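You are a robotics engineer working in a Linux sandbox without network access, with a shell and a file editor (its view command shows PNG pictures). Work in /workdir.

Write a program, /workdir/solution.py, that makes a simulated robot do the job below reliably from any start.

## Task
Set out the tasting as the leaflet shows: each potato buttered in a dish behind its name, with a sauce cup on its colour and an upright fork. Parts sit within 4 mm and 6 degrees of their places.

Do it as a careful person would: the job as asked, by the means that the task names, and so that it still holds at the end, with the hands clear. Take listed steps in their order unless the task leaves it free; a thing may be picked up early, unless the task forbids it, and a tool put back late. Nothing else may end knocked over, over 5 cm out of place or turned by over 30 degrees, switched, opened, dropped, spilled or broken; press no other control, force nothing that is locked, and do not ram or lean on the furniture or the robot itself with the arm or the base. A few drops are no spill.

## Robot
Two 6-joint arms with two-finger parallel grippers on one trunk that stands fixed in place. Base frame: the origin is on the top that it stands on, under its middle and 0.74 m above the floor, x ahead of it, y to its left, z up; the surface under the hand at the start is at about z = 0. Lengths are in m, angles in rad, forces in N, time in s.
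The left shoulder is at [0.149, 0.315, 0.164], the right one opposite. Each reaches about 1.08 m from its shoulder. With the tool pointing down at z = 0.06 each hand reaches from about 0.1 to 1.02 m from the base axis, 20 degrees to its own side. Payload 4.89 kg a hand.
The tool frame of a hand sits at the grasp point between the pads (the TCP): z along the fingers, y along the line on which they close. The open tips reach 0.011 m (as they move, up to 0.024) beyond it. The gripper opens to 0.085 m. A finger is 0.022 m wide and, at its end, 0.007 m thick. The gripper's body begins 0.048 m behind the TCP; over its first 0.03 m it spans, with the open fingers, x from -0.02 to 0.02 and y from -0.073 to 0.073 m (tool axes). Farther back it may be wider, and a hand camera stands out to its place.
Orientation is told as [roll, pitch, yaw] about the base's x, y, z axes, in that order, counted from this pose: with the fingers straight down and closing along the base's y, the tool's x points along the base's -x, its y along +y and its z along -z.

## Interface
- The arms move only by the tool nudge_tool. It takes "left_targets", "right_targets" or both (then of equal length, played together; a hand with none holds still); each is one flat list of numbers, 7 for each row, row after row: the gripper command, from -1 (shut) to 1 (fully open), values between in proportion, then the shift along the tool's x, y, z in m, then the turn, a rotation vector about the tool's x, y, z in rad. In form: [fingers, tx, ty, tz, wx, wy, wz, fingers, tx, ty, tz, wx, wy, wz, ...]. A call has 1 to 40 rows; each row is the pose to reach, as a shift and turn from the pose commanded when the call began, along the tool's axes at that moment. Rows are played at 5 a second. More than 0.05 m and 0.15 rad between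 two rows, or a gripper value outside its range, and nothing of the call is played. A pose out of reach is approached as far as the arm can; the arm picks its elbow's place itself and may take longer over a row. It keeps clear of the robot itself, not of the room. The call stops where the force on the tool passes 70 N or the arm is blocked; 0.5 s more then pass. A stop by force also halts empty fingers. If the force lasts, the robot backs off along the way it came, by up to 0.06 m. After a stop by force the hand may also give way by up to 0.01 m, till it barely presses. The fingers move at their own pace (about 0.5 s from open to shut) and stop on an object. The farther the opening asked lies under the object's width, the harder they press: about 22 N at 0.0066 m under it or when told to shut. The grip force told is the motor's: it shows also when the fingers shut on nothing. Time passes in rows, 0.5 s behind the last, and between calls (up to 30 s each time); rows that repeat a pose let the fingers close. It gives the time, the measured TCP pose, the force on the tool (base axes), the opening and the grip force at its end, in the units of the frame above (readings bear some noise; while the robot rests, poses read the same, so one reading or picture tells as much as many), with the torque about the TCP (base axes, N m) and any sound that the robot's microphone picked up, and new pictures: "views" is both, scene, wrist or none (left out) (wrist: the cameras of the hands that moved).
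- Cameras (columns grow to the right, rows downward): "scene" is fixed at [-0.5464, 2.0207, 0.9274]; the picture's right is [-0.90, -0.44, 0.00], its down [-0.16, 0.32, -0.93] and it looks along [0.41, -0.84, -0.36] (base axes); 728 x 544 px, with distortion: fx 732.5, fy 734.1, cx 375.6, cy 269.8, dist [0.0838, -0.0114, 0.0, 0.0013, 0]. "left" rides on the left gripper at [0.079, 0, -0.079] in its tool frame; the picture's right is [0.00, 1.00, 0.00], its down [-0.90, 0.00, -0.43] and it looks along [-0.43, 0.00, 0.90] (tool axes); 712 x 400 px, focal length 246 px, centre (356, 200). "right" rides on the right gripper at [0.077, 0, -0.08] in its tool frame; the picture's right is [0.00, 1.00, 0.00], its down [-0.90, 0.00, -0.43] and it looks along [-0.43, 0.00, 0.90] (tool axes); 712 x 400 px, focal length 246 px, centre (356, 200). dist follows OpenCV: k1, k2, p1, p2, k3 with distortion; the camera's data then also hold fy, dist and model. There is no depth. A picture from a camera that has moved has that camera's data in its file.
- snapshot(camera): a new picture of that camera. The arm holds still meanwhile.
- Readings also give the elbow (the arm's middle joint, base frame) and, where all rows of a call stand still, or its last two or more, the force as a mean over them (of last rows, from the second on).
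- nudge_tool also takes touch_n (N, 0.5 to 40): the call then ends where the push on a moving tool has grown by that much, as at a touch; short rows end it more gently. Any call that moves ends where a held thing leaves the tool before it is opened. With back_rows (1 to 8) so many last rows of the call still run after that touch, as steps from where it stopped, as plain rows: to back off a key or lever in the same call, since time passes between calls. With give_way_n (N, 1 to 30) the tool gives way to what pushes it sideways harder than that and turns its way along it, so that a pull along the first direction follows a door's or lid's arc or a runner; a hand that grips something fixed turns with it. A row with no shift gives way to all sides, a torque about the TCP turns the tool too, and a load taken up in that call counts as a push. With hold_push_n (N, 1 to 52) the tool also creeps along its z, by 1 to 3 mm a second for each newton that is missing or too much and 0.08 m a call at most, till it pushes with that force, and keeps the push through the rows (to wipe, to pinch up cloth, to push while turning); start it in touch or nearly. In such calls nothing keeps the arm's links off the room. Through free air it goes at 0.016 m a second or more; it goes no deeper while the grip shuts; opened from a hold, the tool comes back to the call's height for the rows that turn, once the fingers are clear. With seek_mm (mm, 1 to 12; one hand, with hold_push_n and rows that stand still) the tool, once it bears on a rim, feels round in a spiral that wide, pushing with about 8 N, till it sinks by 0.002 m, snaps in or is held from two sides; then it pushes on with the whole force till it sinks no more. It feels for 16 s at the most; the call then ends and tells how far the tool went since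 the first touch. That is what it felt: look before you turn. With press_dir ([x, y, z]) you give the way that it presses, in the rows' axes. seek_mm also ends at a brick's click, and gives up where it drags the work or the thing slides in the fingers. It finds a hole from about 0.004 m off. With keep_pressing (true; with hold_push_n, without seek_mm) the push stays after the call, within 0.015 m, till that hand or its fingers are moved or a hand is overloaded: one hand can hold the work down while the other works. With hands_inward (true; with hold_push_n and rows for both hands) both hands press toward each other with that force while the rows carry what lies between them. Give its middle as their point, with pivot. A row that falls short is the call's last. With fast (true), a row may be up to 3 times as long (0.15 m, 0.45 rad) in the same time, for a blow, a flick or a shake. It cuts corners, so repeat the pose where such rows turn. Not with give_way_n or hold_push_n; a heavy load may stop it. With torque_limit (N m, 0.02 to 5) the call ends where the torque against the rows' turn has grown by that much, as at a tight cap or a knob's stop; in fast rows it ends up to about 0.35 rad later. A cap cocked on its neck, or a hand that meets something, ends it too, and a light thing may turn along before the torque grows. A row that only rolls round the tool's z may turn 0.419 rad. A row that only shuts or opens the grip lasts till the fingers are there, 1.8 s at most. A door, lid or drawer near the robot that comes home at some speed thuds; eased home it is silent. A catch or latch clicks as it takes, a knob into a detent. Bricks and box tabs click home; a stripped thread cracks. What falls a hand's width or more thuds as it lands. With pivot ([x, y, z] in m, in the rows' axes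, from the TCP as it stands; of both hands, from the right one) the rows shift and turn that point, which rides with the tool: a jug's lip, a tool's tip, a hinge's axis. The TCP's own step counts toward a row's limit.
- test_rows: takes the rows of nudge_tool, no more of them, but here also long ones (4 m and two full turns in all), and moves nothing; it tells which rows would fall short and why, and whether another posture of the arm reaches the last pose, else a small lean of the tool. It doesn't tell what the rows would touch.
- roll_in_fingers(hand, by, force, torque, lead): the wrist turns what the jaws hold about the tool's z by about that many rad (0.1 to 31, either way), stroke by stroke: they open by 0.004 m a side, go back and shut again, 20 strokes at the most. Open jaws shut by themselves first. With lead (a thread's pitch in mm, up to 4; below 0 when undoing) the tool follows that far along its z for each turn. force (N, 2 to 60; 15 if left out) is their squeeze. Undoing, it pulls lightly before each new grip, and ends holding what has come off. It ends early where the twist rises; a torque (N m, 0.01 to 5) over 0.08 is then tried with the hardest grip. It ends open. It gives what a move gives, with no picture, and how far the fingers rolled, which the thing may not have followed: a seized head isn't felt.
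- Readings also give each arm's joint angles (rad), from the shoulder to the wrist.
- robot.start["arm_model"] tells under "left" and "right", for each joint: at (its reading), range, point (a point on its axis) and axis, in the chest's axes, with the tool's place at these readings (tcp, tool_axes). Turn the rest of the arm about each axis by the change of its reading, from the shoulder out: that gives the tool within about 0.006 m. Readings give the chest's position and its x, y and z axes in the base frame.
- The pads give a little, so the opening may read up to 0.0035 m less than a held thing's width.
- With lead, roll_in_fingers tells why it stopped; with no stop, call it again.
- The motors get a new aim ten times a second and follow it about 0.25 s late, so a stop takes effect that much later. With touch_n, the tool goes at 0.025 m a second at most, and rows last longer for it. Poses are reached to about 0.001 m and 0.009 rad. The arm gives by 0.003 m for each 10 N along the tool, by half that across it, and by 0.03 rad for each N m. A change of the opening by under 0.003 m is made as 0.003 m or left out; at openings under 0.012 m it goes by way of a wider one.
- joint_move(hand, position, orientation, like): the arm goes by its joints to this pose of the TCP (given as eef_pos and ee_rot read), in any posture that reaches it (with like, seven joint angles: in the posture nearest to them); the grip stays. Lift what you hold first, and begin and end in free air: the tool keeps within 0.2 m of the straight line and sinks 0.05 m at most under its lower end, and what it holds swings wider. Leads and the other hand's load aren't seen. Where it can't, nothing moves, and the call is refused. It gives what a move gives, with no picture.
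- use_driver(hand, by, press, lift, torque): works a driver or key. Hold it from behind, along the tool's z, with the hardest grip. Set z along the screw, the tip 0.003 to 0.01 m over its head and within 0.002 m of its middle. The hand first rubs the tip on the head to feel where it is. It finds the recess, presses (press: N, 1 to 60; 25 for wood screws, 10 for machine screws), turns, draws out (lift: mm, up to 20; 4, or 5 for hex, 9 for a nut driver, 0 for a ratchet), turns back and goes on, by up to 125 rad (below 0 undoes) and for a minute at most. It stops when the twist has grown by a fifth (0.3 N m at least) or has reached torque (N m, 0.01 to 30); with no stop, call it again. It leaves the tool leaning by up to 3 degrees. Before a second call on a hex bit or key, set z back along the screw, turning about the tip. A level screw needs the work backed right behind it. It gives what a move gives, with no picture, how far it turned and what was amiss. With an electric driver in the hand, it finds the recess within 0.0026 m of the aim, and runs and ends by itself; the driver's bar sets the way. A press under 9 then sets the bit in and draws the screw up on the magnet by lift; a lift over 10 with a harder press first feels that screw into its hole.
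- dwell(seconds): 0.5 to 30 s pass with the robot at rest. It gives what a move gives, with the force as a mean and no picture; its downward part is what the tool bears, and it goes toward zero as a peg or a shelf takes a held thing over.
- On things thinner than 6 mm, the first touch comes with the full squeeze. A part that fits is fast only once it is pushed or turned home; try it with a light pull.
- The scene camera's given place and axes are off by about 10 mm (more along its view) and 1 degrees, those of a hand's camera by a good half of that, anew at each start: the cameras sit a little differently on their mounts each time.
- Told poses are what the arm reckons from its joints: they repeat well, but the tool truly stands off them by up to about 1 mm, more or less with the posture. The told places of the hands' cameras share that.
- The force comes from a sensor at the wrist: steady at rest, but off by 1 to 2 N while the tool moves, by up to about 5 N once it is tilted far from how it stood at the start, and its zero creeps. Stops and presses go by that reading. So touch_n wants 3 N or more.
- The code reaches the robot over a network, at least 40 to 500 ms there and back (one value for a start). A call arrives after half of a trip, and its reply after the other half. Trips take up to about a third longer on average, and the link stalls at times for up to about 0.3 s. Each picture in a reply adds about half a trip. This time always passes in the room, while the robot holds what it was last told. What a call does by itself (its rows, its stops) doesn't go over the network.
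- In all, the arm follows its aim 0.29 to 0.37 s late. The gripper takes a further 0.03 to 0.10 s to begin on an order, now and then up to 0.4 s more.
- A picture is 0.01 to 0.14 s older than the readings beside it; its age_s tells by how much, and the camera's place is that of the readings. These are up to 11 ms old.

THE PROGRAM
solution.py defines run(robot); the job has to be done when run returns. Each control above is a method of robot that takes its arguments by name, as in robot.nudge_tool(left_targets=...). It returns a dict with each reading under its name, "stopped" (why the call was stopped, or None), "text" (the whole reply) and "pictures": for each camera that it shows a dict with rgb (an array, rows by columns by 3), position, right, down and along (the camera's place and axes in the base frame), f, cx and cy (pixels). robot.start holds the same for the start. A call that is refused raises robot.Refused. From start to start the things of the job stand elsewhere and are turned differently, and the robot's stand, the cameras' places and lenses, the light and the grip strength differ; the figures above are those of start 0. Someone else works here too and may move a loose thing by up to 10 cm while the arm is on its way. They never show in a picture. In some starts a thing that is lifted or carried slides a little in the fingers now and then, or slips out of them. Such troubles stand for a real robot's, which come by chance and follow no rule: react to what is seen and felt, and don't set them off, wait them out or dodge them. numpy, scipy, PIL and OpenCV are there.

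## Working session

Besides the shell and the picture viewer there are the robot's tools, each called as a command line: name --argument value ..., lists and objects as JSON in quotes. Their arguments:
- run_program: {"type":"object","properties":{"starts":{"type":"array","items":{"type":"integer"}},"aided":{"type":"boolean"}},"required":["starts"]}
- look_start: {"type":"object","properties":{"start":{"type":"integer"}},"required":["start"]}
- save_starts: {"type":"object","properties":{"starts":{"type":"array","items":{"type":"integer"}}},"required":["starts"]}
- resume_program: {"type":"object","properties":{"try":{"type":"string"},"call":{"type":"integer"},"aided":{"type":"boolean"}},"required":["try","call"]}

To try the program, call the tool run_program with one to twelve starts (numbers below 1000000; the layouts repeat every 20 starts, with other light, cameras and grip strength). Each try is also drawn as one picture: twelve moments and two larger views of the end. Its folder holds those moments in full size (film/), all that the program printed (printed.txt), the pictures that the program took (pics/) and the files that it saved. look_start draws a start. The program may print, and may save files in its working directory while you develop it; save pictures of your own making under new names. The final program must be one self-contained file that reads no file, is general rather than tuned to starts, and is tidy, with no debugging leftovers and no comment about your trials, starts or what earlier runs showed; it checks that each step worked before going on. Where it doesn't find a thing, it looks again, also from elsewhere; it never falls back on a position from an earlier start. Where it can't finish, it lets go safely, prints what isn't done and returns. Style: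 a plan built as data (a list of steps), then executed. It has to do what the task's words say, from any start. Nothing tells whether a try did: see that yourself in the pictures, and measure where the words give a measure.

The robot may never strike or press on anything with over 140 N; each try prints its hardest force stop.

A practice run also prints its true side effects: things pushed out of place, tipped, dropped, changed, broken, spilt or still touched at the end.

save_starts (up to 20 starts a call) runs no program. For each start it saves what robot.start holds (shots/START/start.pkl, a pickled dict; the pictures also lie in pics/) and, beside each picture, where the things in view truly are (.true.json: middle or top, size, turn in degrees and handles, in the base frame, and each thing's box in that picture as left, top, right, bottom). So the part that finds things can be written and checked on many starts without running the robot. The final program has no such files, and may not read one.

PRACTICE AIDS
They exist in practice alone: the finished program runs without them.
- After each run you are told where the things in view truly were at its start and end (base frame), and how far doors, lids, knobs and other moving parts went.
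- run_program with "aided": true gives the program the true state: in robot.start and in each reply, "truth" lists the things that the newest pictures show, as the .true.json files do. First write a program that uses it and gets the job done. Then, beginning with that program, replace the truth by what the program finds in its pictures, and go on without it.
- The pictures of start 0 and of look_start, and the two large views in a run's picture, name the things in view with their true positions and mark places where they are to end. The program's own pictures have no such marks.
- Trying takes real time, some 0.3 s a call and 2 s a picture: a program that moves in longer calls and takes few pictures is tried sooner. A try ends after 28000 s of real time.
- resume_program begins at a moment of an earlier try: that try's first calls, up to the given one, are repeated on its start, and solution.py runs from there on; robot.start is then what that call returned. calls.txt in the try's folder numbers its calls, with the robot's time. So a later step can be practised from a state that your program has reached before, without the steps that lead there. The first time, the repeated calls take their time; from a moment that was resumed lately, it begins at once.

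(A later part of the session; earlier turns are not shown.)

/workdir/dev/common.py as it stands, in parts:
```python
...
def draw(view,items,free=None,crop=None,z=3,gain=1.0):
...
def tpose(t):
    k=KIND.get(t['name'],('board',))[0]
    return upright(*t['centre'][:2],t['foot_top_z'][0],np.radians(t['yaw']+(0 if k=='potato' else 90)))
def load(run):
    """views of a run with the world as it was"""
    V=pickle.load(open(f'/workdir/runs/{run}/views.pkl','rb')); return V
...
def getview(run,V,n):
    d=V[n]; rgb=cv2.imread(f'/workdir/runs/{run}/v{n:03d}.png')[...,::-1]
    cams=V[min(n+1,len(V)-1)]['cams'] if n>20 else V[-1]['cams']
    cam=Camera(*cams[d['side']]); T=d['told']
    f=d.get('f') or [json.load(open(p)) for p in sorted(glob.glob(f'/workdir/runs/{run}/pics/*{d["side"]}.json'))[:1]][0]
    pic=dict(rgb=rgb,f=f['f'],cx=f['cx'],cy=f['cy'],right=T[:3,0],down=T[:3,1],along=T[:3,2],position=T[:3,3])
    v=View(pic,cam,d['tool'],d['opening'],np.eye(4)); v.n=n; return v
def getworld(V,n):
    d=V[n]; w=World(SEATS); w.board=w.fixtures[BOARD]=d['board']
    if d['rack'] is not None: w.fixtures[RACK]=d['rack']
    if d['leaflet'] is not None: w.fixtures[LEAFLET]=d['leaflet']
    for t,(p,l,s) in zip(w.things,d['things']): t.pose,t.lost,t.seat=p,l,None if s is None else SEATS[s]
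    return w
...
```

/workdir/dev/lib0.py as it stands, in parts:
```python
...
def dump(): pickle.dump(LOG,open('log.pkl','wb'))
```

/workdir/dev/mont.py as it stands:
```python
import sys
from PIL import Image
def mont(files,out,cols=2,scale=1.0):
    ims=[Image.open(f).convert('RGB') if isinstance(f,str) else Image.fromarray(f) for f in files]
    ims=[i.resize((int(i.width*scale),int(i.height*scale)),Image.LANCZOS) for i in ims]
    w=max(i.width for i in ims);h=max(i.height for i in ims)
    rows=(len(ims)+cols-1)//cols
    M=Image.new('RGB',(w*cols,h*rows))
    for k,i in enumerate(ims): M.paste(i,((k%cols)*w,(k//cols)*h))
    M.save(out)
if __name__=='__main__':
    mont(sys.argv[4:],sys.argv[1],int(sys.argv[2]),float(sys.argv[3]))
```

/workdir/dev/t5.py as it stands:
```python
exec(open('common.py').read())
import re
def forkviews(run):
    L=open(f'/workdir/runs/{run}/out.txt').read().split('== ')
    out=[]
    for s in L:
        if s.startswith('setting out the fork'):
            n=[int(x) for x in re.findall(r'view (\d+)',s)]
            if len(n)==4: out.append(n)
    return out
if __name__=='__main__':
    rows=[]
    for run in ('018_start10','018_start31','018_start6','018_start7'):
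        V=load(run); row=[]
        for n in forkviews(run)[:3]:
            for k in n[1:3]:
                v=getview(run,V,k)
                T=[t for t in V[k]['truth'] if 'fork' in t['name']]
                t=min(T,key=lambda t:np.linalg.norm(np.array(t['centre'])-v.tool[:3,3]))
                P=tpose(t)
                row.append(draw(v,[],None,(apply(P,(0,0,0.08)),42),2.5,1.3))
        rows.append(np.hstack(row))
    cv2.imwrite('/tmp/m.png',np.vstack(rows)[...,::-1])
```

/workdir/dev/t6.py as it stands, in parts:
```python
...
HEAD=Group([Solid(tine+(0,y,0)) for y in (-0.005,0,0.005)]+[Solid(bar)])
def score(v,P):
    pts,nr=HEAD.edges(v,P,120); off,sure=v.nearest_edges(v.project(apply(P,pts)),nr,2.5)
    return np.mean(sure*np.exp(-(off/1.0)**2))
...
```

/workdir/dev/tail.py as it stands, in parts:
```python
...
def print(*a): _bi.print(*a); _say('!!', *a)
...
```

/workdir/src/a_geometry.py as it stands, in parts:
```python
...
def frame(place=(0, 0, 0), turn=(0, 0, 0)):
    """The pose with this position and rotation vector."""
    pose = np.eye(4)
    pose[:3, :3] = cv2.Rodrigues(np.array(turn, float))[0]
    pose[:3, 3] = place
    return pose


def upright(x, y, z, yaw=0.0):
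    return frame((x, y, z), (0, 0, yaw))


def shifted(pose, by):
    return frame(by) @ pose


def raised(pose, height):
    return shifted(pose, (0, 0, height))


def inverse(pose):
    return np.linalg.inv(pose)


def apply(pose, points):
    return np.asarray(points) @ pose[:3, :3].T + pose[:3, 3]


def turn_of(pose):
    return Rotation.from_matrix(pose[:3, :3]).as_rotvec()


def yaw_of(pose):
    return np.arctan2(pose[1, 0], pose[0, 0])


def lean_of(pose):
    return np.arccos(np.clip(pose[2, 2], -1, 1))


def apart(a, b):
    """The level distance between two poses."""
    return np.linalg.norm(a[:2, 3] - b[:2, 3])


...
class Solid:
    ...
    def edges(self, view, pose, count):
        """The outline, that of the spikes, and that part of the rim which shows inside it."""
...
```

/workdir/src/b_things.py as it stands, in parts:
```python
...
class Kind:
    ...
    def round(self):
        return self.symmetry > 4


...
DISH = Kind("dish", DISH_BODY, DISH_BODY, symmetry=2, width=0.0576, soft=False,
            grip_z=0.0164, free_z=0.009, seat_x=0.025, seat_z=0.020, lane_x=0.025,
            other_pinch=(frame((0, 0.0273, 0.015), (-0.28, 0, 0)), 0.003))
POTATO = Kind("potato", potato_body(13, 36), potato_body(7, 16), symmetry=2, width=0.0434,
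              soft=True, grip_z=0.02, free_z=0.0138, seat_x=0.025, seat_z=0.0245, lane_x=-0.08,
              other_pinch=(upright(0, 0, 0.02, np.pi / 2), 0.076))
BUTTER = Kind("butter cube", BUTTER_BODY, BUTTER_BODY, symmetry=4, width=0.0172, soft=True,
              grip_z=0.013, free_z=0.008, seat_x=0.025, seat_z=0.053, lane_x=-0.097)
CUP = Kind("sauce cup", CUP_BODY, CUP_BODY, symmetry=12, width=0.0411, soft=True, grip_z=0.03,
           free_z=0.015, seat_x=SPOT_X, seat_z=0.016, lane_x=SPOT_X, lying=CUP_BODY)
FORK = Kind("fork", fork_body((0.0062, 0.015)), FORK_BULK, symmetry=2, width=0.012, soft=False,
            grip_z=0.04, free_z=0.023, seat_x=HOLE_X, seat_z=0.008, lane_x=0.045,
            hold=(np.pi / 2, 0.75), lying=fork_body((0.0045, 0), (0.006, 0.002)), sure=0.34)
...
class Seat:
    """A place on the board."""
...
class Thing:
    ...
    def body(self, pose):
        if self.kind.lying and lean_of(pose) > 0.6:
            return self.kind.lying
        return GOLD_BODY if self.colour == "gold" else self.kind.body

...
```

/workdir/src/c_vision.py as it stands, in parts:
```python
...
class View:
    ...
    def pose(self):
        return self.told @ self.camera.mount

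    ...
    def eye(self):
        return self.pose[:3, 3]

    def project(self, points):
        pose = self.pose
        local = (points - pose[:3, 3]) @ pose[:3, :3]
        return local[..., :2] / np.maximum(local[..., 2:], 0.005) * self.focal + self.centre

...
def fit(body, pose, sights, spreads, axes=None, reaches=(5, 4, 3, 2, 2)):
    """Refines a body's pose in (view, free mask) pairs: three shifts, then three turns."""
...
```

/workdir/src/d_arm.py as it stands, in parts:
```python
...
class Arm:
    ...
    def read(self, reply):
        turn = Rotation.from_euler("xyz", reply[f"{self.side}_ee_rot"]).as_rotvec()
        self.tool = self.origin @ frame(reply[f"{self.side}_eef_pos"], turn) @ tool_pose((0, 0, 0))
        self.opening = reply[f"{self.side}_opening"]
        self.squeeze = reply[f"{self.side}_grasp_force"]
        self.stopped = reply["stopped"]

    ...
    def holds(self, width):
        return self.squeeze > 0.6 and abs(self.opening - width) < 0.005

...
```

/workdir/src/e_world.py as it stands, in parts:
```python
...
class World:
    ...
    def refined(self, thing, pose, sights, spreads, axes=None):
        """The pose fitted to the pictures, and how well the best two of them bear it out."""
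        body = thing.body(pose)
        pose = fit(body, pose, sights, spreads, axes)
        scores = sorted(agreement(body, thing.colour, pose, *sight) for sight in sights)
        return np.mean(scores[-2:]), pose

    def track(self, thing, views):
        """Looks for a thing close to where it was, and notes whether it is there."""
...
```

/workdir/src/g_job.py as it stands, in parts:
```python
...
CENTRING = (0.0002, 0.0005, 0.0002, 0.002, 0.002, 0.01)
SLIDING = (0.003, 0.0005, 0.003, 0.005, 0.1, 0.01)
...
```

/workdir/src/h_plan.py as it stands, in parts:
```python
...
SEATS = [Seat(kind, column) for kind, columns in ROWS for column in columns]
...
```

```bash
cd /workdir; awk '/== setting out the fork at RUSSET/,/== checking/' runs/020_start12/out.txt | cut -c1-170 | grep -v "^  view" | head -40; python - <<'E'
import pickle
for s in (12,14,15,17):
    V=pickle.load(open(f'/workdir/runs/020_start{s}/views.pkl','rb')); last=None
    for n,d in enumerate(V):
        b=[(x['centre'],x['yaw']) for x in d['truth'] or [] if 'board' in x['name']]
        if b and b!=last: print(s,'view',n,'call',d['call'],b); last=b
E
for s in 12 14 15 17; do echo $s; grep -n -E "^  board|== setting out the (dish|potato at RU)" runs/020_start$s/out.txt | head -14| cut -c1-120; done
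```

```text
== setting out the fork at RUSSET
   test right hand would fall short: row 2, 3, 4, 5, 6 (row 2: the arm would meet the robot's body; short by 0.082 m and 0.401 rad; another posture 
   test right hand would fall short: row 2, 3, 4, 5, 7 (row 2: the arm would meet the robot's body; short by 0.024 m and 0.087 rad; no clear posture
  grasp right cost 1.08 tilt 0.75 side -15 spin 180 w 0.0120 open 0.0280 0.7s
   #446 t805.1 r n18 [ 206.6 -406.9  146.6] [0.002, 0.752, -0.266] ask 28.0 op 29.6/0.1 F[4.4, 0.2, -1.9] 
  track the brown fork ok [0.66, 0.66] moved [ 0.5 -0.4  0. ]  | err [-215.1 -306.1    0.5] 1.5 tilt 0
   #448 t812.0 r n30 [ 207.2 -407.4   56.2] [0.002, 0.752, -0.266] ask 28.0 op 29.6/0.2 F[4.1, 0.0, -1.3] 
  track the brown fork ok [0.51, 0.51] moved [-0.4 -0.6  0. ]  | err [-215.5 -306.7    0.5] 1.5 tilt 0
   #450 t813.4 r n2 [ 206.  -408.1   56.3] [0.0, 0.744, -0.274] ask 28.0 op 29.6/0.1 F[4.6, -0.4, -1.6] 
   #451 t814.5 r n1 [ 206.  -408.1   56.3] [0.0, 0.744, -0.274] ask 15.0 op 14.5/0.0 F[4.8, -0.5, -1.7] 
   #452 t816.0 r n1 [ 206.1 -408.1   56.4] [-0.002, 0.743, -0.276] ask 6.0 op 12.0/20.7 F[4.5, -0.4, -1.2] 
   #453 t818.4 r n8 [ 205.5 -407.6   96.2] [0.0, 0.749, -0.274] ask 6.0 op 12.0/20.9 F[4.8, -0.3, -1.6] 
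   #454 t827.3 r n40 [357.7 111.9 135.8] [-0.002, 0.75, 2.866] ask 6.0 op 12.0/20.4 F[-1.5, -1.5, 1.5] 
   #455 t829.8 r n9 [411.5 156.1  82.8] [0.002, 0.751, 2.864] ask 6.0 op 12.0/20.9 F[-1.0, -1.4, 1.7] 
  hold unmoved 0.30 [0.33, 0.42, 0.44, 0.44] slid [-0.  0.  0.] [-0.  0. -0.] | err [ 2.1 84.9 26.8] 0.0 tilt 0
  boardfit n 0 0.00 [0. 0.]
   #457 t831.3 r n3 [410.7 156.5  80.8] [0.002, 0.751, 2.864] ask 6.0 op 12.0/20.4 F[-0.5, -1.5, 1.3] 
   #458 t837.0 r n25 [411.2 155.5  57.7] [0.003, 0.752, 2.873] ask 6.0 op 12.0/20.7 F[1.6, -4.2, 2.9] 
   #459 t838.1 r n1 [410.4 155.8  56.4] [0.003, 0.752, 2.871] ask 18.0 op 18.1/0.0 F[-1.6, -1.3, 1.2] 
  FORKVIEWS
   #461 t839.8 r n4 [411.1 177.6  66. ] [0.017, 0.75, 2.878] ask 18.0 op 20.4/4.7 F[-3.1, -11.7, -0.4] 
   #462 t840.9 r n2 [405.2 180.3  68.1] [-0.004, 0.756, 2.868] ask 18.0 op 20.4/5.0 F[-1.1, -11.6, 1.2] 
   #464 t842.3 r n3 [415.1 182.5  68.7] [0.007, 0.745, 2.878] ask 18.0 op 20.4/4.8 F[-8.7, -9.5, 2.5] 
   #466 t843.7 r n3 [413.6 181.7  88.5] [-0.016, 0.756, 2.864] ask 18.0 op 18.1/0.1 F[-1.0, -1.5, 1.1] 
   #467 t844.8 r n1 [413.6 181.7  88.5] [-0.016, 0.756, 2.863] ask 30.0 op 30.0/0.0 F[-0.7, -1.3, 1.1] 
   #468 t846.5 r n4 [401.8 157.4  88.7] [-0.007, 0.754, 2.873] ask 30.0 op 31.9/5.0 F[2.8, 7.1, 1.4] 
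   #470 t847.9 r n3 [420.2 154.6  86.9] [0.014, 0.747, 2.875] ask 30.0 op 31.3/3.2 F[-1.3, 4.3, 2.0] 
   #472 t849.3 r n3 [421.4 154.5 147.4] [0.007, 0.756, 2.871] ask 30.0 op 30.0/0.1 F[-0.7, -1.2, 0.8] 
   #473 t850.4 r n3 [386.1 183.8 147.1] [0.009, 0.751, 2.878] ask 30.0 op 30.0/0.0 F[-1.0, -1.4, 1.5] 
!! setting out the fork at RUSSET: the right arm did not get there: fell short
   #474 t852.1 r n27 [386.2 183.8 154.1] [0.007, 0.751, 2.88] ask 85.0 op 85.3/0.0 F[-1.0, -1.8, 0.8] 
!! setting out the fork at RUSSET: the right arm did not get there: fell short
   #475 t853.1 r n26 [386.2 183.8 154.1] [0.007, 0.751, 2.88] ask 85.0 op 85.3/0.0 F[-1.3, -1.7, 1.0] 
!! setting out the fork at RUSSET: the right arm did not get there: fell short
   #476 t854.1 r n26 [386.2 183.8 154.1] [0.007, 0.751, 2.88] ask 85.0 op 85.3/0.0 F[-1.2, -1.8, 1.0] 
!! setting out the fork at RUSSET: the right arm did not get there: fell short
   #477 t855.1 r n26 [386.2 183.8 154.1] [0.007, 0.751, 2.88] ask 85.0 op 85.3/0.1 F[-1.2, -1.8, 0.9] 
!! setting out the fork at RUSSET: the right arm did not get there: fell short
   #478 t856.1 r n26 [386.2 183.8 154.1] [0.007, 0.751, 2.88] ask 85.0 op 85.3/0.1 F[-1.1, -1.7, 1.0] 
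!! setting out the fork at RUSSET: the right arm did not get there: fell short
12 view 0 call 3 [([0.32, 0.029, 0.012], -91.0)]
12 view 122 call 463 [([0.324, 0.041, 0.012], -89.0)]
12 view 123 call 465 [([0.327, 0.046, 0.012], -89.0)]
12 view 124 call 469 [([0.325, 0.043, 0.012], -90.0)]
12 view 125 call 471 [([0.326, 0.043, 0.012], -90.0)]
14 view 0 call 3 [([0.343, 0.022, 0.012], -95.0)]
14 view 121 call 435 [([0.347, 0.032, 0.012], -93.0)]
14 view 122 call 437 [([0.352, 0.036, 0.012], -94.0)]
14 view 123 call 441 [([0.35, 0.033, 0.012], -95.0)]
15 view 0 call 3 [([0.345, 0.022, 0.012], -91.0)]
15 view 106 call 420 [([0.347, 0.035, 0.012], -88.0)]
15 view 107 call 422 [([0.348, 0.036, 0.012], -88.0)]
15 view 108 call 426 [([0.348, 0.035, 0.012], -88.0)]
15 view 109 call 428 [([0.349, 0.034, 0.012], -89.0)]
15 view 110 call 431 [([0.349, 0.033, 0.012], -89.0)]
17 view 0 call 3 [([0.328, 0.012, 0.012], -89.0)]
17 view 120 call 432 [([0.332, 0.025, 0.012], -87.0)]
17 view 121 call 434 [([0.335, 0.029, 0.012], -87.0)]
17 view 122 call 438 [([0.332, 0.025, 0.012], -88.0)]
12
13:  board [319.5  29.5   0. ] yaw -0.8 lean 0.0 [([0.32, 0.029, 0.012], -91.0)]
71:== setting out the dish at PURPLE
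108:  boardfit n 78 0.97 [ 0.1 -0.1]
115:== setting out the dish at GOLD
131:  boardfit n 87 0.97 [-0.1  0.1]
138:== setting out the dish at RED
154:  boardfit n 102 0.98 [-0.1 -0.3]
161:== setting out the dish at RUSSET
178:  boardfit n 107 0.97 [ 0. -0.]
185:== setting out the potato at RUSSET
206:  boardfit n 105 0.96 [ 0.5 -0.1]
232:  boardfit n 106 0.98 [0. 0.]
273:  boardfit n 106 0.98 [-0.5 -0.1]
310:  boardfit n 105 0.97 [-0.6  0.1]
14
13:  board [342.2  20.5   0. ] yaw -4.8 lean 0.0 [([0.343, 0.022, 0.012], -95.0)]
71:== setting out the dish at PURPLE
87:  boardfit n 69 0.99 [-0.3  0.3]
94:== setting out the dish at GOLD
109:  boardfit n 83 0.95 [-0.1  0.1]
116:== setting out the dish at RED
133:  boardfit n 91 0.96 [-0.1  0. ]
140:== setting out the dish at RUSSET
156:  boardfit n 63 0.98 [-0.1 -0.1]
163:== setting out the potato at RUSSET
187:  boardfit n 107 0.97 [ 0.6 -0.2]
214:  boardfit n 108 0.97 [0.1 0.1]
240:  boardfit n 108 0.97 [-0.3 -0.1]
271:  boardfit n 105 0.98 [-0.9 -0.1]
15
13:  board [343.8  22.1   0. ] yaw -1.1 lean 0.0 [([0.345, 0.022, 0.012], -91.0)]
71:== setting out the dish at PURPLE
87:  boardfit n 77 0.98 [-0.2  0.2]
94:== setting out the dish at GOLD
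110:  boardfit n 91 0.98 [-0.1  0. ]
117:== setting out the dish at RED
134:  boardfit n 86 0.99 [0.1 0. ]
141:== setting out the dish at RUSSET
157:  boardfit n 62 0.99 [ 0.3 -0.2]
164:== setting out the potato at RUSSET
187:  boardfit n 105 0.96 [-0.3 -0.1]
213:  boardfit n 106 0.96 [-0.5  0. ]
245:  boardfit n 106 0.96 [-0.3 -0.1]
279:  boardfit n 105 0.95 [-0.2 -0.1]
17
13:  board [327.5  12.    0. ] yaw 0.7 lean 0.0 [([0.328, 0.012, 0.012], -89.0)]
71:== setting out the dish at PURPLE
87:  boardfit n 73 0.95 [ 0.1 -0.1]
94:== setting out the dish at GOLD
110:  boardfit n 94 0.96 [-0.2 -0.2]
117:== setting out the dish at RED
133:  boardfit n 98 0.98 [-0.3 -0. ]
140:== setting out the dish at RUSSET
157:  boardfit n 76 0.97 [-0.6 -0.1]
164:== setting out the potato at RUSSET
181:  boardfit n 90 0.89 [-0.2  0.1]
207:  boardfit n 93 0.97 [-0.2 -0.2]
232:  boardfit n 90 0.98 [0.2 0. ]
259:  boardfit n 88 0.97 [ 0.3 -0.1]
```

```bash
cd /workdir && for r in runs/020_*; do echo $r; awk '/== setting out the fork at PURPLE/,/== checking/' $r/out.txt | grep -E "^  grasp|test right|^==" | head -14 | cut -c1-150 | sed 's/right hand would fall short//; s/== setting out the//' | grep -v "cost 0.0[0-9] tilt 0.75 side 90"; done | grep -v "fork at [PG]" | head -70
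cd dev; cat > t7.py <<'E'
exec(open('t6.py').read().split("if __name__=='__main__':\n  rows")[0])
def sets(run):
    L=open(f'/workdir/runs/{run}/out.txt').read().split('== ')
    for s in L:
        if s.startswith('setting out the fork') and 'side 90' in s.split('FORKVIEWS')[0] and 'FORKVIEWS' in s:
            yield [int(x) for x in re.findall(r'view (\d+)',s.split('FORKVIEWS')[1])][:8]
def meas(vs,P0):
    free=np.ones(vs[0].rgb.shape[:2],np.float32); res=[]
    for dx,dy,a in itertools.product((-.0016,-.0008,0,.0008,.0016),(-.0012,0,.0012),(-.07,.07)):
        P=fit(HEAD,P0@upright(dx,dy,0,a),[(v,free) for v in vs],[.001,.001,0.0005,0.01,0.01,0.15],reaches=(3,2,2,1.5))
        res.append((np.mean([score(v,P) for v in vs]),P))
    return max(res,key=itemgetter(0))
if __name__=='__main__':
  rows=[];E=[]
  for st in (8,11,12,13,14,15,16,17):
    run=f'020_start{st}'; V=load(run)
    for j,n in enumerate(list(sets(run))[:3]):
        vs=[getview(run,V,k) for k in n]
        T=[t for t in V[n[0]]['truth'] if 'fork' in t['name']]
        t=min(T,key=lambda t:np.linalg.norm(np.array(t['centre'])-vs[0].tool[:3,3])); P=tpose(t)
        if apart(P,vs[0].tool)>.02: continue
        P0=Seat(FORK,3-j).pose(V[n[0]]['board']); e=[]
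        for c in ([0],[1,2],[3,4],[5,6]):
            s,Q=meas([vs[i] for i in c],P0); e+=[np.degrees(yaw_of(Q)-yaw_of(P))]
        E.append(e); print(st,j,np.array(e))
        if j==1: rows.append(np.hstack([draw(v,[],None,(apply(P,(0,0,0.08)),30),2.5,1.3) for v in vs]))
  E=np.array(E); print(E.mean(0),E.std(0),abs(E).max(0))
  cv2.imwrite('/tmp/m.png',np.vstack(rows[:5])[...,::-1])
E
python t7.py
```

```text
runs/020_start11
 fork at RED
 fork at RUSSET
== checking the board
runs/020_start12
 fork at RED
 fork at RUSSET
   test : row 2, 3, 4, 5, 6 (row 2: the arm would meet the robot's body; short by 0.082 m and 0.401 rad; another posture 
   test : row 2, 3, 4, 5, 7 (row 2: the arm would meet the robot's body; short by 0.024 m and 0.087 rad; no clear posture
  grasp right cost 1.08 tilt 0.75 side -15 spin 180 w 0.0120 open 0.0280 0.7s
== checking the board
runs/020_start13
 fork at RED
 fork at RUSSET
== checking the board
runs/020_start14
 fork at RED
 fork at RUSSET
   test : row 4 (row 4: the arm would meet the robot's body; short by 0.014 m and 0.0 rad; another posture of the arm rea
   test : row 4 (row 4: the arm would meet the robot's body; short by 0.014 m and 0.0 rad; another posture of the arm rea
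   test : row 2, 3, 4, 5, 6 (row 2: the arm would meet the robot's body; short by 0.068 m and 0.332 rad; another posture 
   test : row 2, 3, 4, 5 (row 2: the arm would meet the robot's body; short by 0.005 m and 0.017 rad; another posture of 
  grasp right cost 1.08 tilt 0.75 side -15 spin 180 w 0.0120 open 0.0280 0.9s
  grasp right cost 0.16 tilt 0.75 side 105 spin 0 w 0.0120 open 0.0280 0.1s
== checking the board
runs/020_start15
 fork at RED
  grasp right cost 1.07 tilt 0.75 side -0 spin 180 w 0.0120 open 0.0280 0.5s
 fork at RUSSET
   test : row 2, 3, 4, 5, 6 (row 2: the arm would meet the robot's body; short by 0.081 m and 0.419 rad; another posture 
   test : row 2, 3, 4, 5, 6 (row 2: the arm would meet the robot's body; short by 0.044 m and 0.192 rad; another posture 
   test : row 2, 3, 4, 5 (row 2: the arm would meet the robot's body; short by 0.008 m and 0.035 rad; another posture of 
  grasp right cost 1.01 tilt 0.75 side -30 spin 180 w 0.0120 open 0.0280 0.5s
== checking the board
runs/020_start16
 fork at RED
 fork at RUSSET
== checking the board
runs/020_start17
 fork at RED
 fork at RUSSET
   test : row 4 (row 4: the arm would meet the robot's body; short by 0.017 m and 0.0 rad; another posture of the arm rea
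   test : row 4 (row 4: the arm would meet the robot's body; short by 0.025 m and 0.0 rad; another posture of the arm rea
   test : row 4 (row 4: the arm would meet the robot's body; short by 0.017 m and 0.0 rad; another posture of the arm rea
   test : row 4 (row 4: the arm would meet the robot's body; short by 0.025 m and 0.0 rad; another posture of the arm rea
   test : row 2, 3, 4, 5, 6 (row 2: the arm would meet the robot's body; short by 0.072 m and 0.384 rad; another posture 
   test : row 2, 3, 4, 5 (row 2: the arm would meet the robot's body; short by 0.022 m and 0.087 rad; another posture of 
  grasp right cost 1.06 tilt 0.75 side -15 spin 180 w 0.0120 open 0.0280 1.2s
runs/020_start8
 fork at RED
 fork at RUSSET
== checking the board
8 0 [-4.22 -1.36 -1.12  7.23]
8 1 [-7.72 -3.26  0.11 -5.05]
8 2 [-9.54  0.27 -0.57  2.72]
11 0 [-1.02  0.26  0.18  4.3 ]
11 1 [-1.33 -0.76  1.34 -2.16]
11 2 [-1.7   2.64  2.    1.41]
12 0 [-5.43 -1.83  0.18  2.84]
12 1 [-0.23 -0.18  6.48  0.3 ]
12 2 [-2.88 -0.75  0.31  0.95]
13 0 [-1.51 -1.63 -0.47  0.99]
13 1 [-0.92 -1.01  0.16 -1.13]
13 2 [-1.12  2.57 -2.26  1.1 ]
14 0 [ 0.08 -1.25  1.95  0.04]
14 1 [ 1.   -6.1   2.69  0.12]
14 2 [-1.71 -1.93  0.51 -2.16]
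15 0 [ 1.85 -2.38 -0.02 -2.45]
15 1 [-8.46  0.07  3.4  -3.78]
16 0 [-0.02  1.6   2.56  0.56]
16 1 [0.15 1.25 1.83 6.38]
16 2 [1.47 0.31 0.82 0.46]
17 0 [ 2.05 -0.2   0.86  2.63]
17 1 [1.64 1.89 1.4  0.27]
17 2 [-1.77 -1.91  0.52 -2.75]
[-1.8  -0.6   0.99  0.56] [3.18 1.93 1.73 2.92] [9.54 6.1  6.48 7.23]
```

View /tmp/m.png

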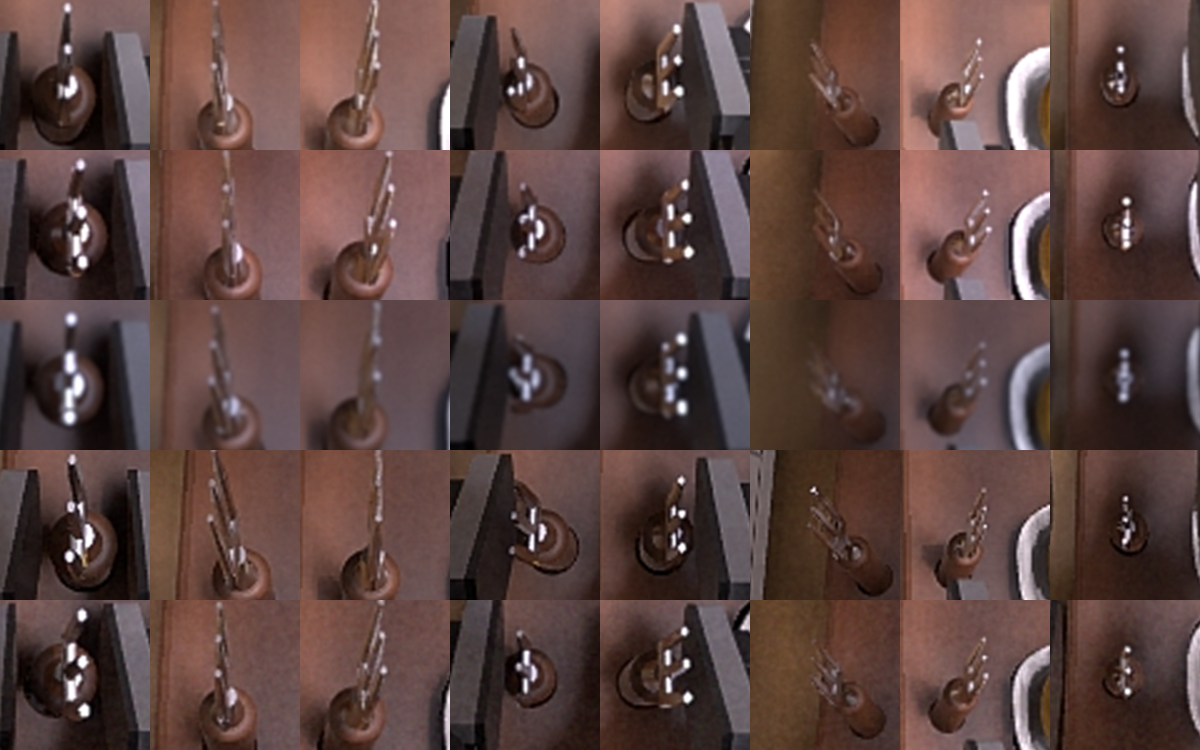

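```bash
cd /workdir && cat > dev/holds.py <<'E'
import sys,re,numpy as np
for r in sys.argv[1:]:
    step=''
    for l in open(r+'/out.txt'):
        if l.startswith('=='): step=l[3:].strip().replace('setting out the ','')
        if 'checking' in step: break
        if l.startswith('  hold'):
            v=[np.array(x.split(),float) for x in re.findall(r'\[([-\d. ]+)\]',l)]
            t=re.search(r'tilt (\d+)',l)
            e=v[2] if len(v)>2 and abs(v[2]).max()<20 else None
            if abs(v[0]).max()>1.6 or abs(v[1]).max()>2.5 or (e is not None and (abs(e).max()>1.8 or int(t[1])>2)): print(r[5:],step,l.strip()[5:])
        if l.startswith('   #') and re.search('left the tool|sound|thud|heard',l): print(r[5:],step,l.strip()[:220])
E
python dev/holds.py runs/020_* | cut -c1-220; python - <<'E'
import pickle
s=pickle.load(open('/workdir/shots/0/start.pkl','rb'))
for k in ('left','right'): print(k,s['arm_model'][k]['point'][:2],s['arm_model'][k]['range'], s['arm_model'][k]['axis'][0], s['arm_model'][k]['axis'][-1])
E
```

```text
020_start11 dish at RUSSET unmoved 0.54 [0.79, 0.96, 0.96, 0.89] slid [-1.6 -0.1  1.9] [0.1 4.  0.3] | err [-0.9  0.   0.9] 0.1 tilt 4
020_start11 butter cube at RUSSET unmoved 0.42 [0.58, 0.78, 0.73, 0.65] slid [-2.5  0.   4.8] [-0.  -2.7  0.1] | err [-2.   0.2  4.3] -0.0 tilt 0
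020_start11 butter cube at PURPLE unmoved 0.52 [0.51, 0.77, 0.85, 0.85] slid [-0.1  0.  -1.8] [-0.  -1.3  0. ] | err [  4.9 -83.9  24. ] -0.0 tilt 0
020_start11 sauce cup at PURPLE unmoved 0.70 [0.71, 0.9, 0.85, 0.63] slid [-0.6 -0.2  1.8] [ 0.1 -0.5  0. ]
020_start11 sauce cup at GOLD unmoved 0.56 [0.56, 0.93, 0.86, 0.83] slid [ 0.8 -0.3  1.9] [ 0.  -1.7  0. ] | err [ 0.6 -1.   1.2] 0.8 tilt 0
020_start12 potato at RUSSET unmoved 0.56 [0.62, 0.82, 0.79, 0.64] slid [ 2.7  0.7 -1.9] [-0.  -5.8 -0.4] | err [ 0.9  0.9 -2. ] -0.1 tilt 0
020_start12 potato at GOLD #167 t320.9 r n1 [ 412.9 -365.1   41.1] [0.004, 0.157, 0.028] ask 41.2 op 42.4/1.2 F[1.4, -0.5, -1.0] stopped in row 1 (right hand): the held thing left the tool; the commanded pose is now the 
020_start12 sauce cup at PURPLE unmoved 0.64 [0.66, 0.87, 0.77, 0.75] slid [-0.9 -0.3  1.7] [ 0.1 -1.   0. ]
020_start13 potato at GOLD unmoved 0.43 [0.73, 0.9, 0.72, 0.67] slid [ 1.8 -1.2 -1.2] [-0.  -5.3 -0.3] | err [-1.4 -1.4 -1.3] 0.3 tilt 0
020_start14 sauce cup at GOLD unmoved 0.49 [0.59, 0.94, 0.94, 0.73] slid [0.5 0.5 1. ] [-0.  -2.6 -0. ] | err [ 0.5 -1.7  1.6] 4.4 tilt 1
020_start15 dish at PURPLE unmoved 0.67 [0.88, 0.98, 0.87, 0.54] slid [ 0.3 -0.1  0.3] [ 0.  -0.   0.2] | err [-1.9  0.1 -0.2] 0.2 tilt 0
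020_start15 potato at PURPLE #171 t329.3 r n1 [ 300.7 -366.3   40.2] [-0.002, 0.152, 0.035] ask 41.9 op 43.2/1.9 F[0.1, -0.6, 0.2] stopped in row 1 (right hand): the held thing left the tool; the commanded pose is now th
020_start15 potato at PURPLE unmoved 0.55 [0.56, 0.77, 0.76, 0.49] slid [ 1.9  0.3 -1.3] [-0.  -1.1 -0.2]
020_start15 butter cube at GOLD #228 t437.8 r n1 [ 330.2 -444.4   37.1] [0.002, 0.147, 0.035] ask 15.6 op 15.6/0.6 F[-0.2, -0.6, 1.1] stopped in row 1 (right hand): the held thing left the tool; the commanded pose is now
020_start16 potato at RUSSET #122 t240.8 r n1 [ 426.7 -226.4   41. ] [-0.003, 0.145, 0.063] ask 42.0 op 43.3/2.0 F[1.1, -0.4, -0.4] stopped in row 1 (right hand): the held thing left the tool; the commanded pose is now t
020_start16 potato at RED #142 t279.6 r n1 [ 316.  -225.3   41. ] [-0.005, 0.146, -0.057] ask 42.4 op 43.7/1.0 F[0.6, -0.7, 0.6] stopped in row 1 (right hand): the held thing left the tool; the commanded pose is now the 
020_start16 butter cube at RUSSET unmoved 0.48 [0.64, 0.79, 0.73, 0.47] slid [-2.2 -0.   4.9] [-0.  -2.6  0.1] | err [-2.7  0.1  6. ] 0.2 tilt 1
020_start17 potato at GOLD unmoved 0.42 [0.69, 0.92, 0.71, 0.62] slid [ 1.3 -0.7 -0.3] [-0.  -4.8 -0.2] | err [-0.4 -0.7 -1.4] -0.2 tilt 1
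020_start17 butter cube at GOLD unmoved 0.17 [0.51, 0.74, 0.74, 0.66] slid [-0.4 -0.  -1.5] [-0.  -0.8 -0. ] | err [-0.2  0.1 -1.9] 0.5 tilt 0
020_start17 sauce cup at GOLD unmoved 0.37 [0.52, 0.83, 0.66, 0.66] slid [-1.  -1.4  1.4] [ 0.  -0.4  0. ] | err [-2.   0.1  1. ] -5.3 tilt 0
020_start17 sauce cup at RED unmoved 0.44 [0.51, 0.75, 0.5, 0.31] slid [ 2.3 -0.9 -2.4] [ 0.1 -0.6  0. ] | err [ 0.7 -0.  -2.2] -5.5 tilt 1
020_start8 dish at PURPLE unmoved 0.60 [0.93, 0.99, 0.9, 0.81] slid [-0.5  0.2 -0.1] [-0.  0. -0.] | err [2.2 0.1 0.3] -0.0 tilt 1
020_start8 potato at RUSSET unmoved 0.63 [0.74, 0.89, 0.74, 0.61] slid [ 1.8 -0.2 -0.4] [-0.  -3.4 -0.1] | err [ 1.4 -0.  -1.4] 0.1 tilt 1
020_start8 potato at GOLD unmoved 0.49 [0.74, 0.92, 0.91, 0.7] slid [ 0.8 -1.1 -1.7] [ 0.  -4.1 -0. ] | err [ 0.5 -0.6 -0.7] -0.3 tilt 0
020_start8 butter cube at RED unmoved 0.75 [0.76, 0.77, 0.76, 0.53] slid [-0.1  0.  -0.1] [ 0. -0.  0.] | err [ 2.   0.4 -1.2] -0.0 tilt 0
020_start8 butter cube at PURPLE unmoved 0.34 [0.5, 0.74, 0.61, 0.46] slid [-0.8 -0.   5.3] [ 0.  -2.3 -0. ] | err [  3.1 -83.6  30.6] -0.1 tilt 0
020_start8 sauce cup at PURPLE unmoved 0.70 [0.72, 0.91, 0.85, 0.6] slid [-0.4  0.2  1.7] [ 0.  -0.6  0. ]
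020_start8 fork at PURPLE unmoved 0.31 [0.29, 0.35, 0.52, 0.51] slid [ 0.3 -0.2 -4.2] [0.  0.8 0.5] | err [ 1.5 -0.2 -3.6] -0.2 tilt 1
left [[0.06, 0.42, 0.0], [0.1492, 0.3147, 0.0]] [[-2.96706, 2.96706], [-1.65806, 1.95477], [0.0, 0.0], [0.03491, 2.86234], [-1.15192, 4.76475], [-2.96706, 2.96706], [-3.05433, 3.05433]] [0.0, 0.0, -1.0] [-0.0002, -0.0001, 1.0]
right [[0.06, -0.42, 0.0], [0.0427, -0.2831, 0.0]] [[-2.96706, 2.96706], [-1.65806, 1.95477], [0.0, 0.0], [0.03491, 2.86234], [-1.15192, 4.76475], [-2.96706, 2.96706], [-3.05433, 3.05433]] [0.0, 0.0, 1.0] [0.0004, 0.0002, -1.0]
```

```bash
cd /workdir/dev && cat > t8.py <<'E'
exec(open('common.py').read())
import re
def cases(run):
    L=open(f'/workdir/runs/{run}/out.txt').read().split('== checking')[0].split('== ')
    for s in L:
        if s.startswith('setting out') and '  hold' in s:
            seat=[x for x in SEATS if s.startswith(f'setting out {x}\n')][0]
            n=[int(x) for x in re.findall(r'view (\d+)',s.split('  hold')[0])][-2:]
            yield seat,n
NAME={DISH:'oval dish',BUTTER:'butter cube',FORK:'tasting fork',POTATO:'potato',CUP:'sauce cup'}
if __name__=='__main__':
  R=[]
  for run in sorted(os.listdir('../runs')):
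    if run[:3] not in('018','020'): continue
    V=load(run)
    for seat,(a,b) in cases(run):
        va,vb=getview(run,V,a),getview(run,V,b); wa,wb=getworld(V,a),getworld(V,b)
        ta,tb=[[t for t in w.things if t.seat==seat][0] for w in (wa,wb)]
        wa.track(ta,[va])
        seem=wa.refined(ta,ta.pose,[(va,va.free())],SLIDING,va.tool)[1]
        bias=inverse(ta.pose)@seem
        out=[]
        for B in (np.eye(4),bias):
            P=tb.pose@B; S=[(vb,vb.free())]
            c=wb.refined(tb,P,S,(0.0004,0.0005,0.0003,0.002,0.004,0.01),vb.tool)
            fits=[wb.refined(tb,raised(P,-k),S,SLIDING,vb.tool) for k in (0,.004,.008)]
            m=tb.kind.body.middle
            s=max([f for f in fits if apply(f[1],m)[2]<apply(P,m)[2]+.0015] or [c],key=itemgetter(0))
            d=lambda Q:(lambda D:np.r_[(apply(D,m)-m)*1000,np.degrees(turn_of(D)[1])])(inverse(tb.pose)@Q@inverse(B))
            out.append((c[0],s[0],d(c[1]),d(s[1])))
        R.append((run,str(seat),seat.kind.name,out))
  pickle.dump(R,open('/tmp/holds.pkl','wb'))
  for k in (0,1):
    print('bias',k)
    for r in R:
        c,s,dc,ds=r[3][k]
        if s>max(c+.12,.5): print('  ',r[0],r[1],f'{c:.2f} {s:.2f}',ds)
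    for kind in ('dish','potato','butter cube','sauce cup','fork'):
        X=np.array([np.r_[r[3][k][0],r[3][k][2],r[3][k][3]] for r in R if r[2]==kind]); print(kind,X.mean(0),X.std(0))
E
time python t8.py
```

```text
bias 0
   018_start10 the potato at RED 0.68 0.91 [-0.02  0.95 -3.4  -2.94]
   018_start10 the sauce cup at PURPLE 0.71 0.89 [-0.96 -0.65  1.32 -0.59]
   018_start10 the sauce cup at RED 0.64 0.77 [ 1.56  0.25 -4.81  0.31]
   018_start31 the sauce cup at GOLD 0.64 0.88 [-0.55 -0.3  -3.35  0.07]
   018_start31 the sauce cup at RED 0.73 0.85 [-0.93 -0.02  0.64 -0.92]
   018_start31 the fork at PURPLE 0.29 0.50 [-0.47 -0.78 -7.04 -0.61]
   018_start6 the sauce cup at GOLD 0.66 0.84 [ 1.48 -0.17 -3.2  -0.81]
   018_start7 the potato at RUSSET 0.71 0.84 [ 0.45 -0.05 -2.8  -7.08]
   018_start7 the sauce cup at PURPLE 0.72 0.87 [ 0.03 -0.19 -2.64  0.34]
   020_start11 the dish at RUSSET 0.76 0.89 [-0.73 -0.69 -1.19  1.05]
   020_start11 the sauce cup at PURPLE 0.71 0.85 [ 0.83 -0.11 -2.72  0.25]
   020_start11 the sauce cup at GOLD 0.56 0.86 [ 0.01  0.07 -3.15  0.11]
   020_start12 the potato at RUSSET 0.65 0.82 [ 0.94  0.75 -1.97 -5.81]
   020_start12 the potato at PURPLE 0.67 0.80 [-0.06  0.88 -1.78 -0.74]
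   020_start12 the sauce cup at GOLD 0.81 0.93 [ 0.28 -0.49  1.09 -1.2 ]
   020_start12 the sauce cup at RED 0.67 0.84 [ 0.55 -0.58  1.37 -0.84]
   020_start13 the potato at GOLD 0.77 0.90 [ 0.19 -1.19 -1.26 -5.33]
   020_start14 the potato at RUSSET 0.69 0.81 [ 1.11 -0.94 -2.05 -5.02]
   020_start14 the sauce cup at GOLD 0.70 0.94 [-0.24  0.54  0.99 -2.56]
   020_start15 the potato at PURPLE 0.62 0.77 [ 1.54  0.3  -1.29 -1.14]
   020_start16 the potato at RUSSET 0.63 0.76 [ 0.83 -0.32 -2.5  -4.26]
   020_start16 the sauce cup at GOLD 0.69 0.92 [-0.34  0.4   1.48 -1.08]
   020_start16 the sauce cup at RED 0.62 0.81 [-0.2   0.37  1.25 -1.29]
   020_start17 the potato at GOLD 0.74 0.92 [-0.14 -0.7  -0.37 -4.81]
   020_start17 the sauce cup at GOLD 0.60 0.83 [-1.09 -1.37  1.37 -0.41]
   020_start17 the sauce cup at RED 0.57 0.75 [ 2.13 -0.94 -2.37 -0.56]
   020_start8 the sauce cup at PURPLE 0.73 0.85 [ 0.97  0.16 -2.75  0.11]
   020_start8 the sauce cup at RED 0.69 0.83 [ 0.81  0.16 -2.64  0.15]
   020_start8 the sauce cup at RUSSET 0.72 0.85 [-0.76  0.01  1.32 -0.64]
   020_start8 the fork at PURPLE 0.29 0.52 [ 0.75 -0.18 -4.19  0.75]
   020_start8 the fork at GOLD 0.34 0.51 [ 0.7  -0.71 -4.82  0.25]
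dish [ 0.91 -0.18 -0.07  0.21 -0.03 -0.27 -0.11  0.62  0.4 ] [0.06 0.31 0.39 0.22 0.09 0.41 0.42 0.69 0.74]
potato [ 0.78 -0.03 -0.16 -0.01 -0.01  0.21 -0.15 -1.28 -2.83] [0.08 0.29 0.5  0.09 0.02 0.51 0.55 0.96 1.8 ]
butter cube [ 0.75 -0.04 -0.   -0.02 -0.04  0.09  0.   -0.5  -1.17] [0.04 0.46 0.01 0.1  0.02 0.82 0.02 1.83 1.09]
sauce cup [ 0.75 -0.01 -0.14  0.13 -0.06  0.08 -0.14 -0.23 -0.41] [0.08 0.35 0.43 0.1  0.04 0.74 0.48 1.97 0.61]
fork [ 0.34  0.03  0.   -0.    0.02  0.04 -0.22 -3.32  0.05] [0.11 0.24 0.25 0.09 0.11 0.35 0.6  3.33 0.4 ]
bias 1
   018_start10 the potato at RUSSET 0.71 0.84 [ 0.63  0.9  -2.42 -4.02]
   018_start10 the potato at RED 0.63 0.91 [ 0.47  1.01 -4.64 -4.12]
   018_start10 the fork at RUSSET 0.38 0.51 [-0.38  0.12  0.94 -0.28]
   018_start31 the dish at RED 0.83 0.98 [-0.6  -0.3   1.5  -0.21]
   018_start31 the potato at RED 0.69 0.93 [ 1.08  0.58 -3.13 -4.12]
   018_start6 the dish at RUSSET 0.84 0.97 [-0.3  -0.33  1.5   1.28]
   018_start7 the potato at RUSSET 0.68 0.80 [ 0.76  0.17 -3.71 -6.53]
   018_start7 the potato at RED 0.70 0.91 [ 0.19  0.55 -2.34 -3.16]
   020_start11 the dish at RUSSET 0.74 0.97 [-1.05  0.    1.34  3.27]
   020_start11 the potato at RED 0.73 0.92 [ 0.9   0.23 -2.63 -2.83]
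   020_start12 the potato at RUSSET 0.65 0.81 [ 1.02  0.72 -1.97 -5.53]
   020_start12 the potato at RED 0.74 0.93 [ 0.72  0.77 -2.68 -4.97]
   020_start12 the potato at PURPLE 0.64 0.80 [ 0.42  0.98 -2.96 -2.86]
   020_start13 the potato at RED 0.74 0.91 [ 0.44 -0.78 -2.69 -4.16]
   020_start14 the potato at RED 0.77 0.90 [ 0.57 -0.72 -2.52 -3.95]
   020_start15 the potato at RUSSET 0.73 0.85 [ 1.44  0.44 -3.23 -5.51]
   020_start15 the potato at PURPLE 0.59 0.77 [ 1.61  0.3  -1.38 -1.34]
   020_start17 the dish at PURPLE 0.62 0.81 [ 0.64 -0.39 -1.42 -2.25]
   020_start8 the potato at GOLD 0.76 0.92 [ 0.22 -0.93 -3.33 -5.41]
   020_start8 the fork at PURPLE 0.31 0.52 [ 0.76 -0.18 -4.09  0.72]
dish [ 0.92 -0.14 -0.07  0.17 -0.02 -0.28 -0.12  0.66  0.61] [0.07 0.31 0.44 0.18 0.08 0.37 0.46 0.53 0.87]
potato [ 0.76 -0.01 -0.15 -0.05  0.01  0.5  -0.07 -1.99 -3.28] [0.07 0.27 0.44 0.08 0.02 0.48 0.55 1.02 1.75]
butter cube [ 0.75 -0.11  0.   -0.    0.03 -0.09  0.   -0.96  0.51] [0.04 0.46 0.01 0.11 0.03 1.01 0.02 2.4  2.24]
sauce cup [ 0.87  0.08 -0.2   0.09  0.01  0.06 -0.2   0.13 -0.01] [0.04 0.37 0.48 0.13 0.06 0.57 0.48 0.77 0.55]
fork [ 0.34  0.05 -0.03 -0.    0.02  0.01 -0.24 -3.4   0.03] [0.13 0.25 0.26 0.08 0.14 0.31 0.69 3.81 0.41]
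real	0m54.957s
user	0m54.767s
sys	0m0.489s
```

```bash
cd /workdir/dev && cat > t9.py <<'E'
exec(open('t8.py').read().split("if __name__")[0])
ims=[]
for run,name in (('018_start10','the potato at RED'),('020_start12','the potato at RUSSET'),('020_start13','the potato at GOLD'),('020_start16','the butter cube at RUSSET')):
    V=load(run)
    for seat,(a,b) in cases(run):
        if str(seat)!=name: continue
        col=[]
        for n in (a,b):
            v=getview(run,V,n); w=getworld(V,n); t=[t for t in w.things if t.seat==seat][0]
            S=[(v,v.free())]; body=t.body(t.pose)
            c=w.refined(t,t.pose,S,CENTRING,v.tool)[1]; s=w.refined(t,t.pose,S,SLIDING,v.tool)[1]
            im=draw(v,[(apply(P,body.edges(v,P,80)[0]),k) for P,k in ((c,(0,255,0)),(s,(255,0,255)))],None,(t.middle,80),2,1.2)
            col.append(im)
        ims.append(np.vstack(col))
cv2.imwrite('/tmp/m.png',np.hstack(ims)[...,::-1])
E
python t9.py
```

```text
(no output)
```

View /tmp/m.png

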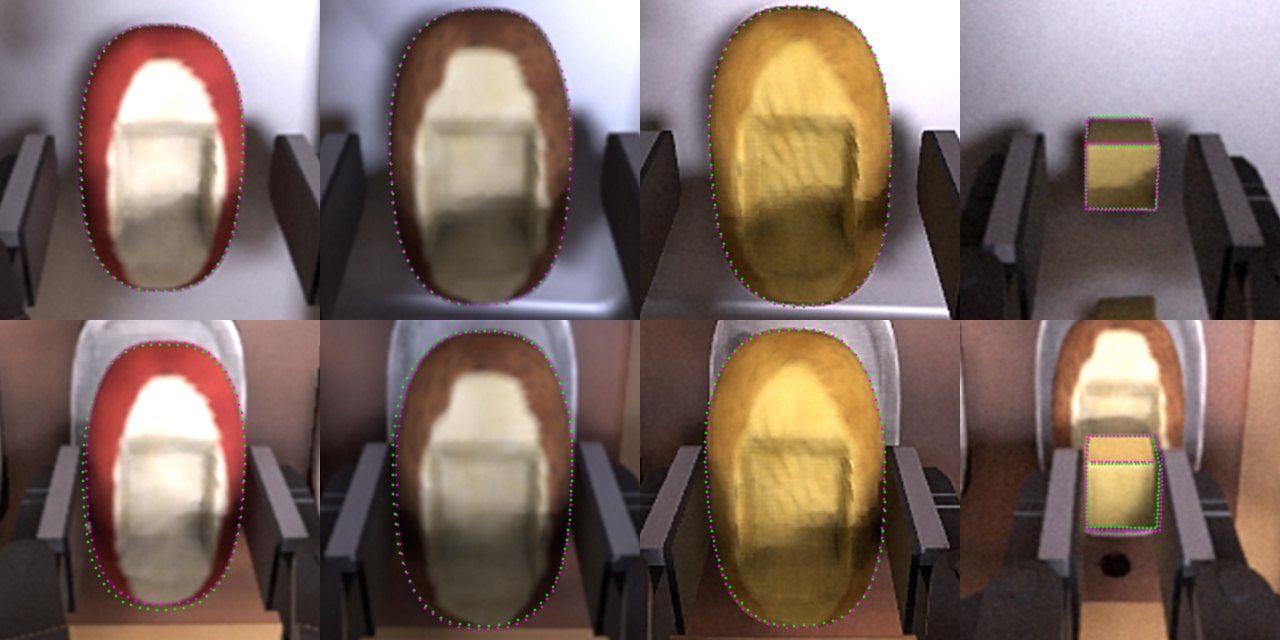

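```bash
cd /workdir/dev && cat > t10.py <<'E'
exec(open('t8.py').read().split("if __name__")[0])
rng=np.random.default_rng(0)
def check(w,t,v,P):
    S=[(v,v.free())]
    c=w.refined(t,P,S,CENTRING,v.tool)
    starts=[shifted(P,v.tool[:3,0]*a+(0,0,-k)) for a in (0,-.004,.004) for k in (0,.004,.008)]
    s=max([w.refined(t,Q,S,SLIDING,v.tool) for Q in starts],key=itemgetter(0))
    ext=lambda Q:(lambda p:np.r_[p.min(0),p.max(0)])(v.project(apply(Q,t.kind.bulk.points)))
    return c,s,abs(ext(c[1])-ext(s[1])).max()
R={};Q={}
for run in sorted(os.listdir('../runs')):
    if run[:3] not in('018','020'): continue
    V=load(run)
    for seat,(a,b) in cases(run):
        v=getview(run,V,b); w=getworld(V,b); t=[t for t in w.things if t.seat==seat][0]
        c,s,px=check(w,t,v,t.pose); R.setdefault(seat.kind.name,[]).append((s[0]-c[0],px,s[0]))
        # pretend that it slid: start from a displaced belief
        tool=v.tool; wrong=raised(tool@frame((rng.uniform(-.004,.004),0,0.015),(0,rng.uniform(-.15,.15),0))@frame((0,0,-.015))@inverse(tool)@t.pose,rng.uniform(0,.006))
        c,s,px=check(w,t,v,wrong); ok=s[0]>c[0]+.15 and px>4 and s[0]>.5
        F=s[1] if ok else wrong
        Q.setdefault(seat.kind.name,[]).append((apart(wrong,t.pose)*1000,apart(F,t.pose)*1000,np.degrees(lean_of(inverse(wrong)@t.pose)),np.degrees(lean_of(inverse(F)@t.pose)),ok))
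for k in R:
    X=np.array(R[k]); print(k,'gain>.15:',X[X[:,0]>.15][:,1].round(1)); X=np.array(Q[k]); print('   ',X.mean(0),X.max(0))
E
time python t10.py
```

```text
dish gain>.15: [1.3 3.1 1.4 1.2 1.6 1.4 3.  1.  1.4 1.8 1.4 1.2 1.7 1.3 0.9]
    [1.78 0.92 3.95 1.51 0.85] [4.88 2.93 7.96 7.05 1.  ]
potato gain>.15: [2.4 2.1 2.  2.6 1.8 2.3 2.7 2.1 1.4 1.9]
    [1.79 1.51 4.32 3.75 0.71] [5.95 3.45 8.48 8.53 1.  ]
butter cube gain>.15: [2.2 1.9 1.5 0.7 1.6 1.1 2.6 1.  1.5 1.1 6.  2.3]
    [2.67 1.32 4.26 3.01 0.42] [6.04 5.99 8.27 7.53 1.  ]
sauce cup gain>.15: [1.1 2.5 1.6 0.6 2.3 2.1 1.4 1.5 1.7 2.3 1.5 1.4 1.  1.1 2.  1.  1.4 2.  1.5 1.6 1.9 1.1 2.  2.2 1.8 1.2 1.8]
    [2.59 1.31 3.86 2.22 0.62] [6.77 5.86 8.51 9.14 1.  ]
fork gain>.15: [12.   8.1  4.8  0.4 13.7 12.5 26.   7.9]
    [3.05 3.06 3.86 3.82 0.04] [7.48 7.48 8.46 8.46 1.  ]
real	0m33.862s
user	0m33.697s
sys	0m0.657s
```

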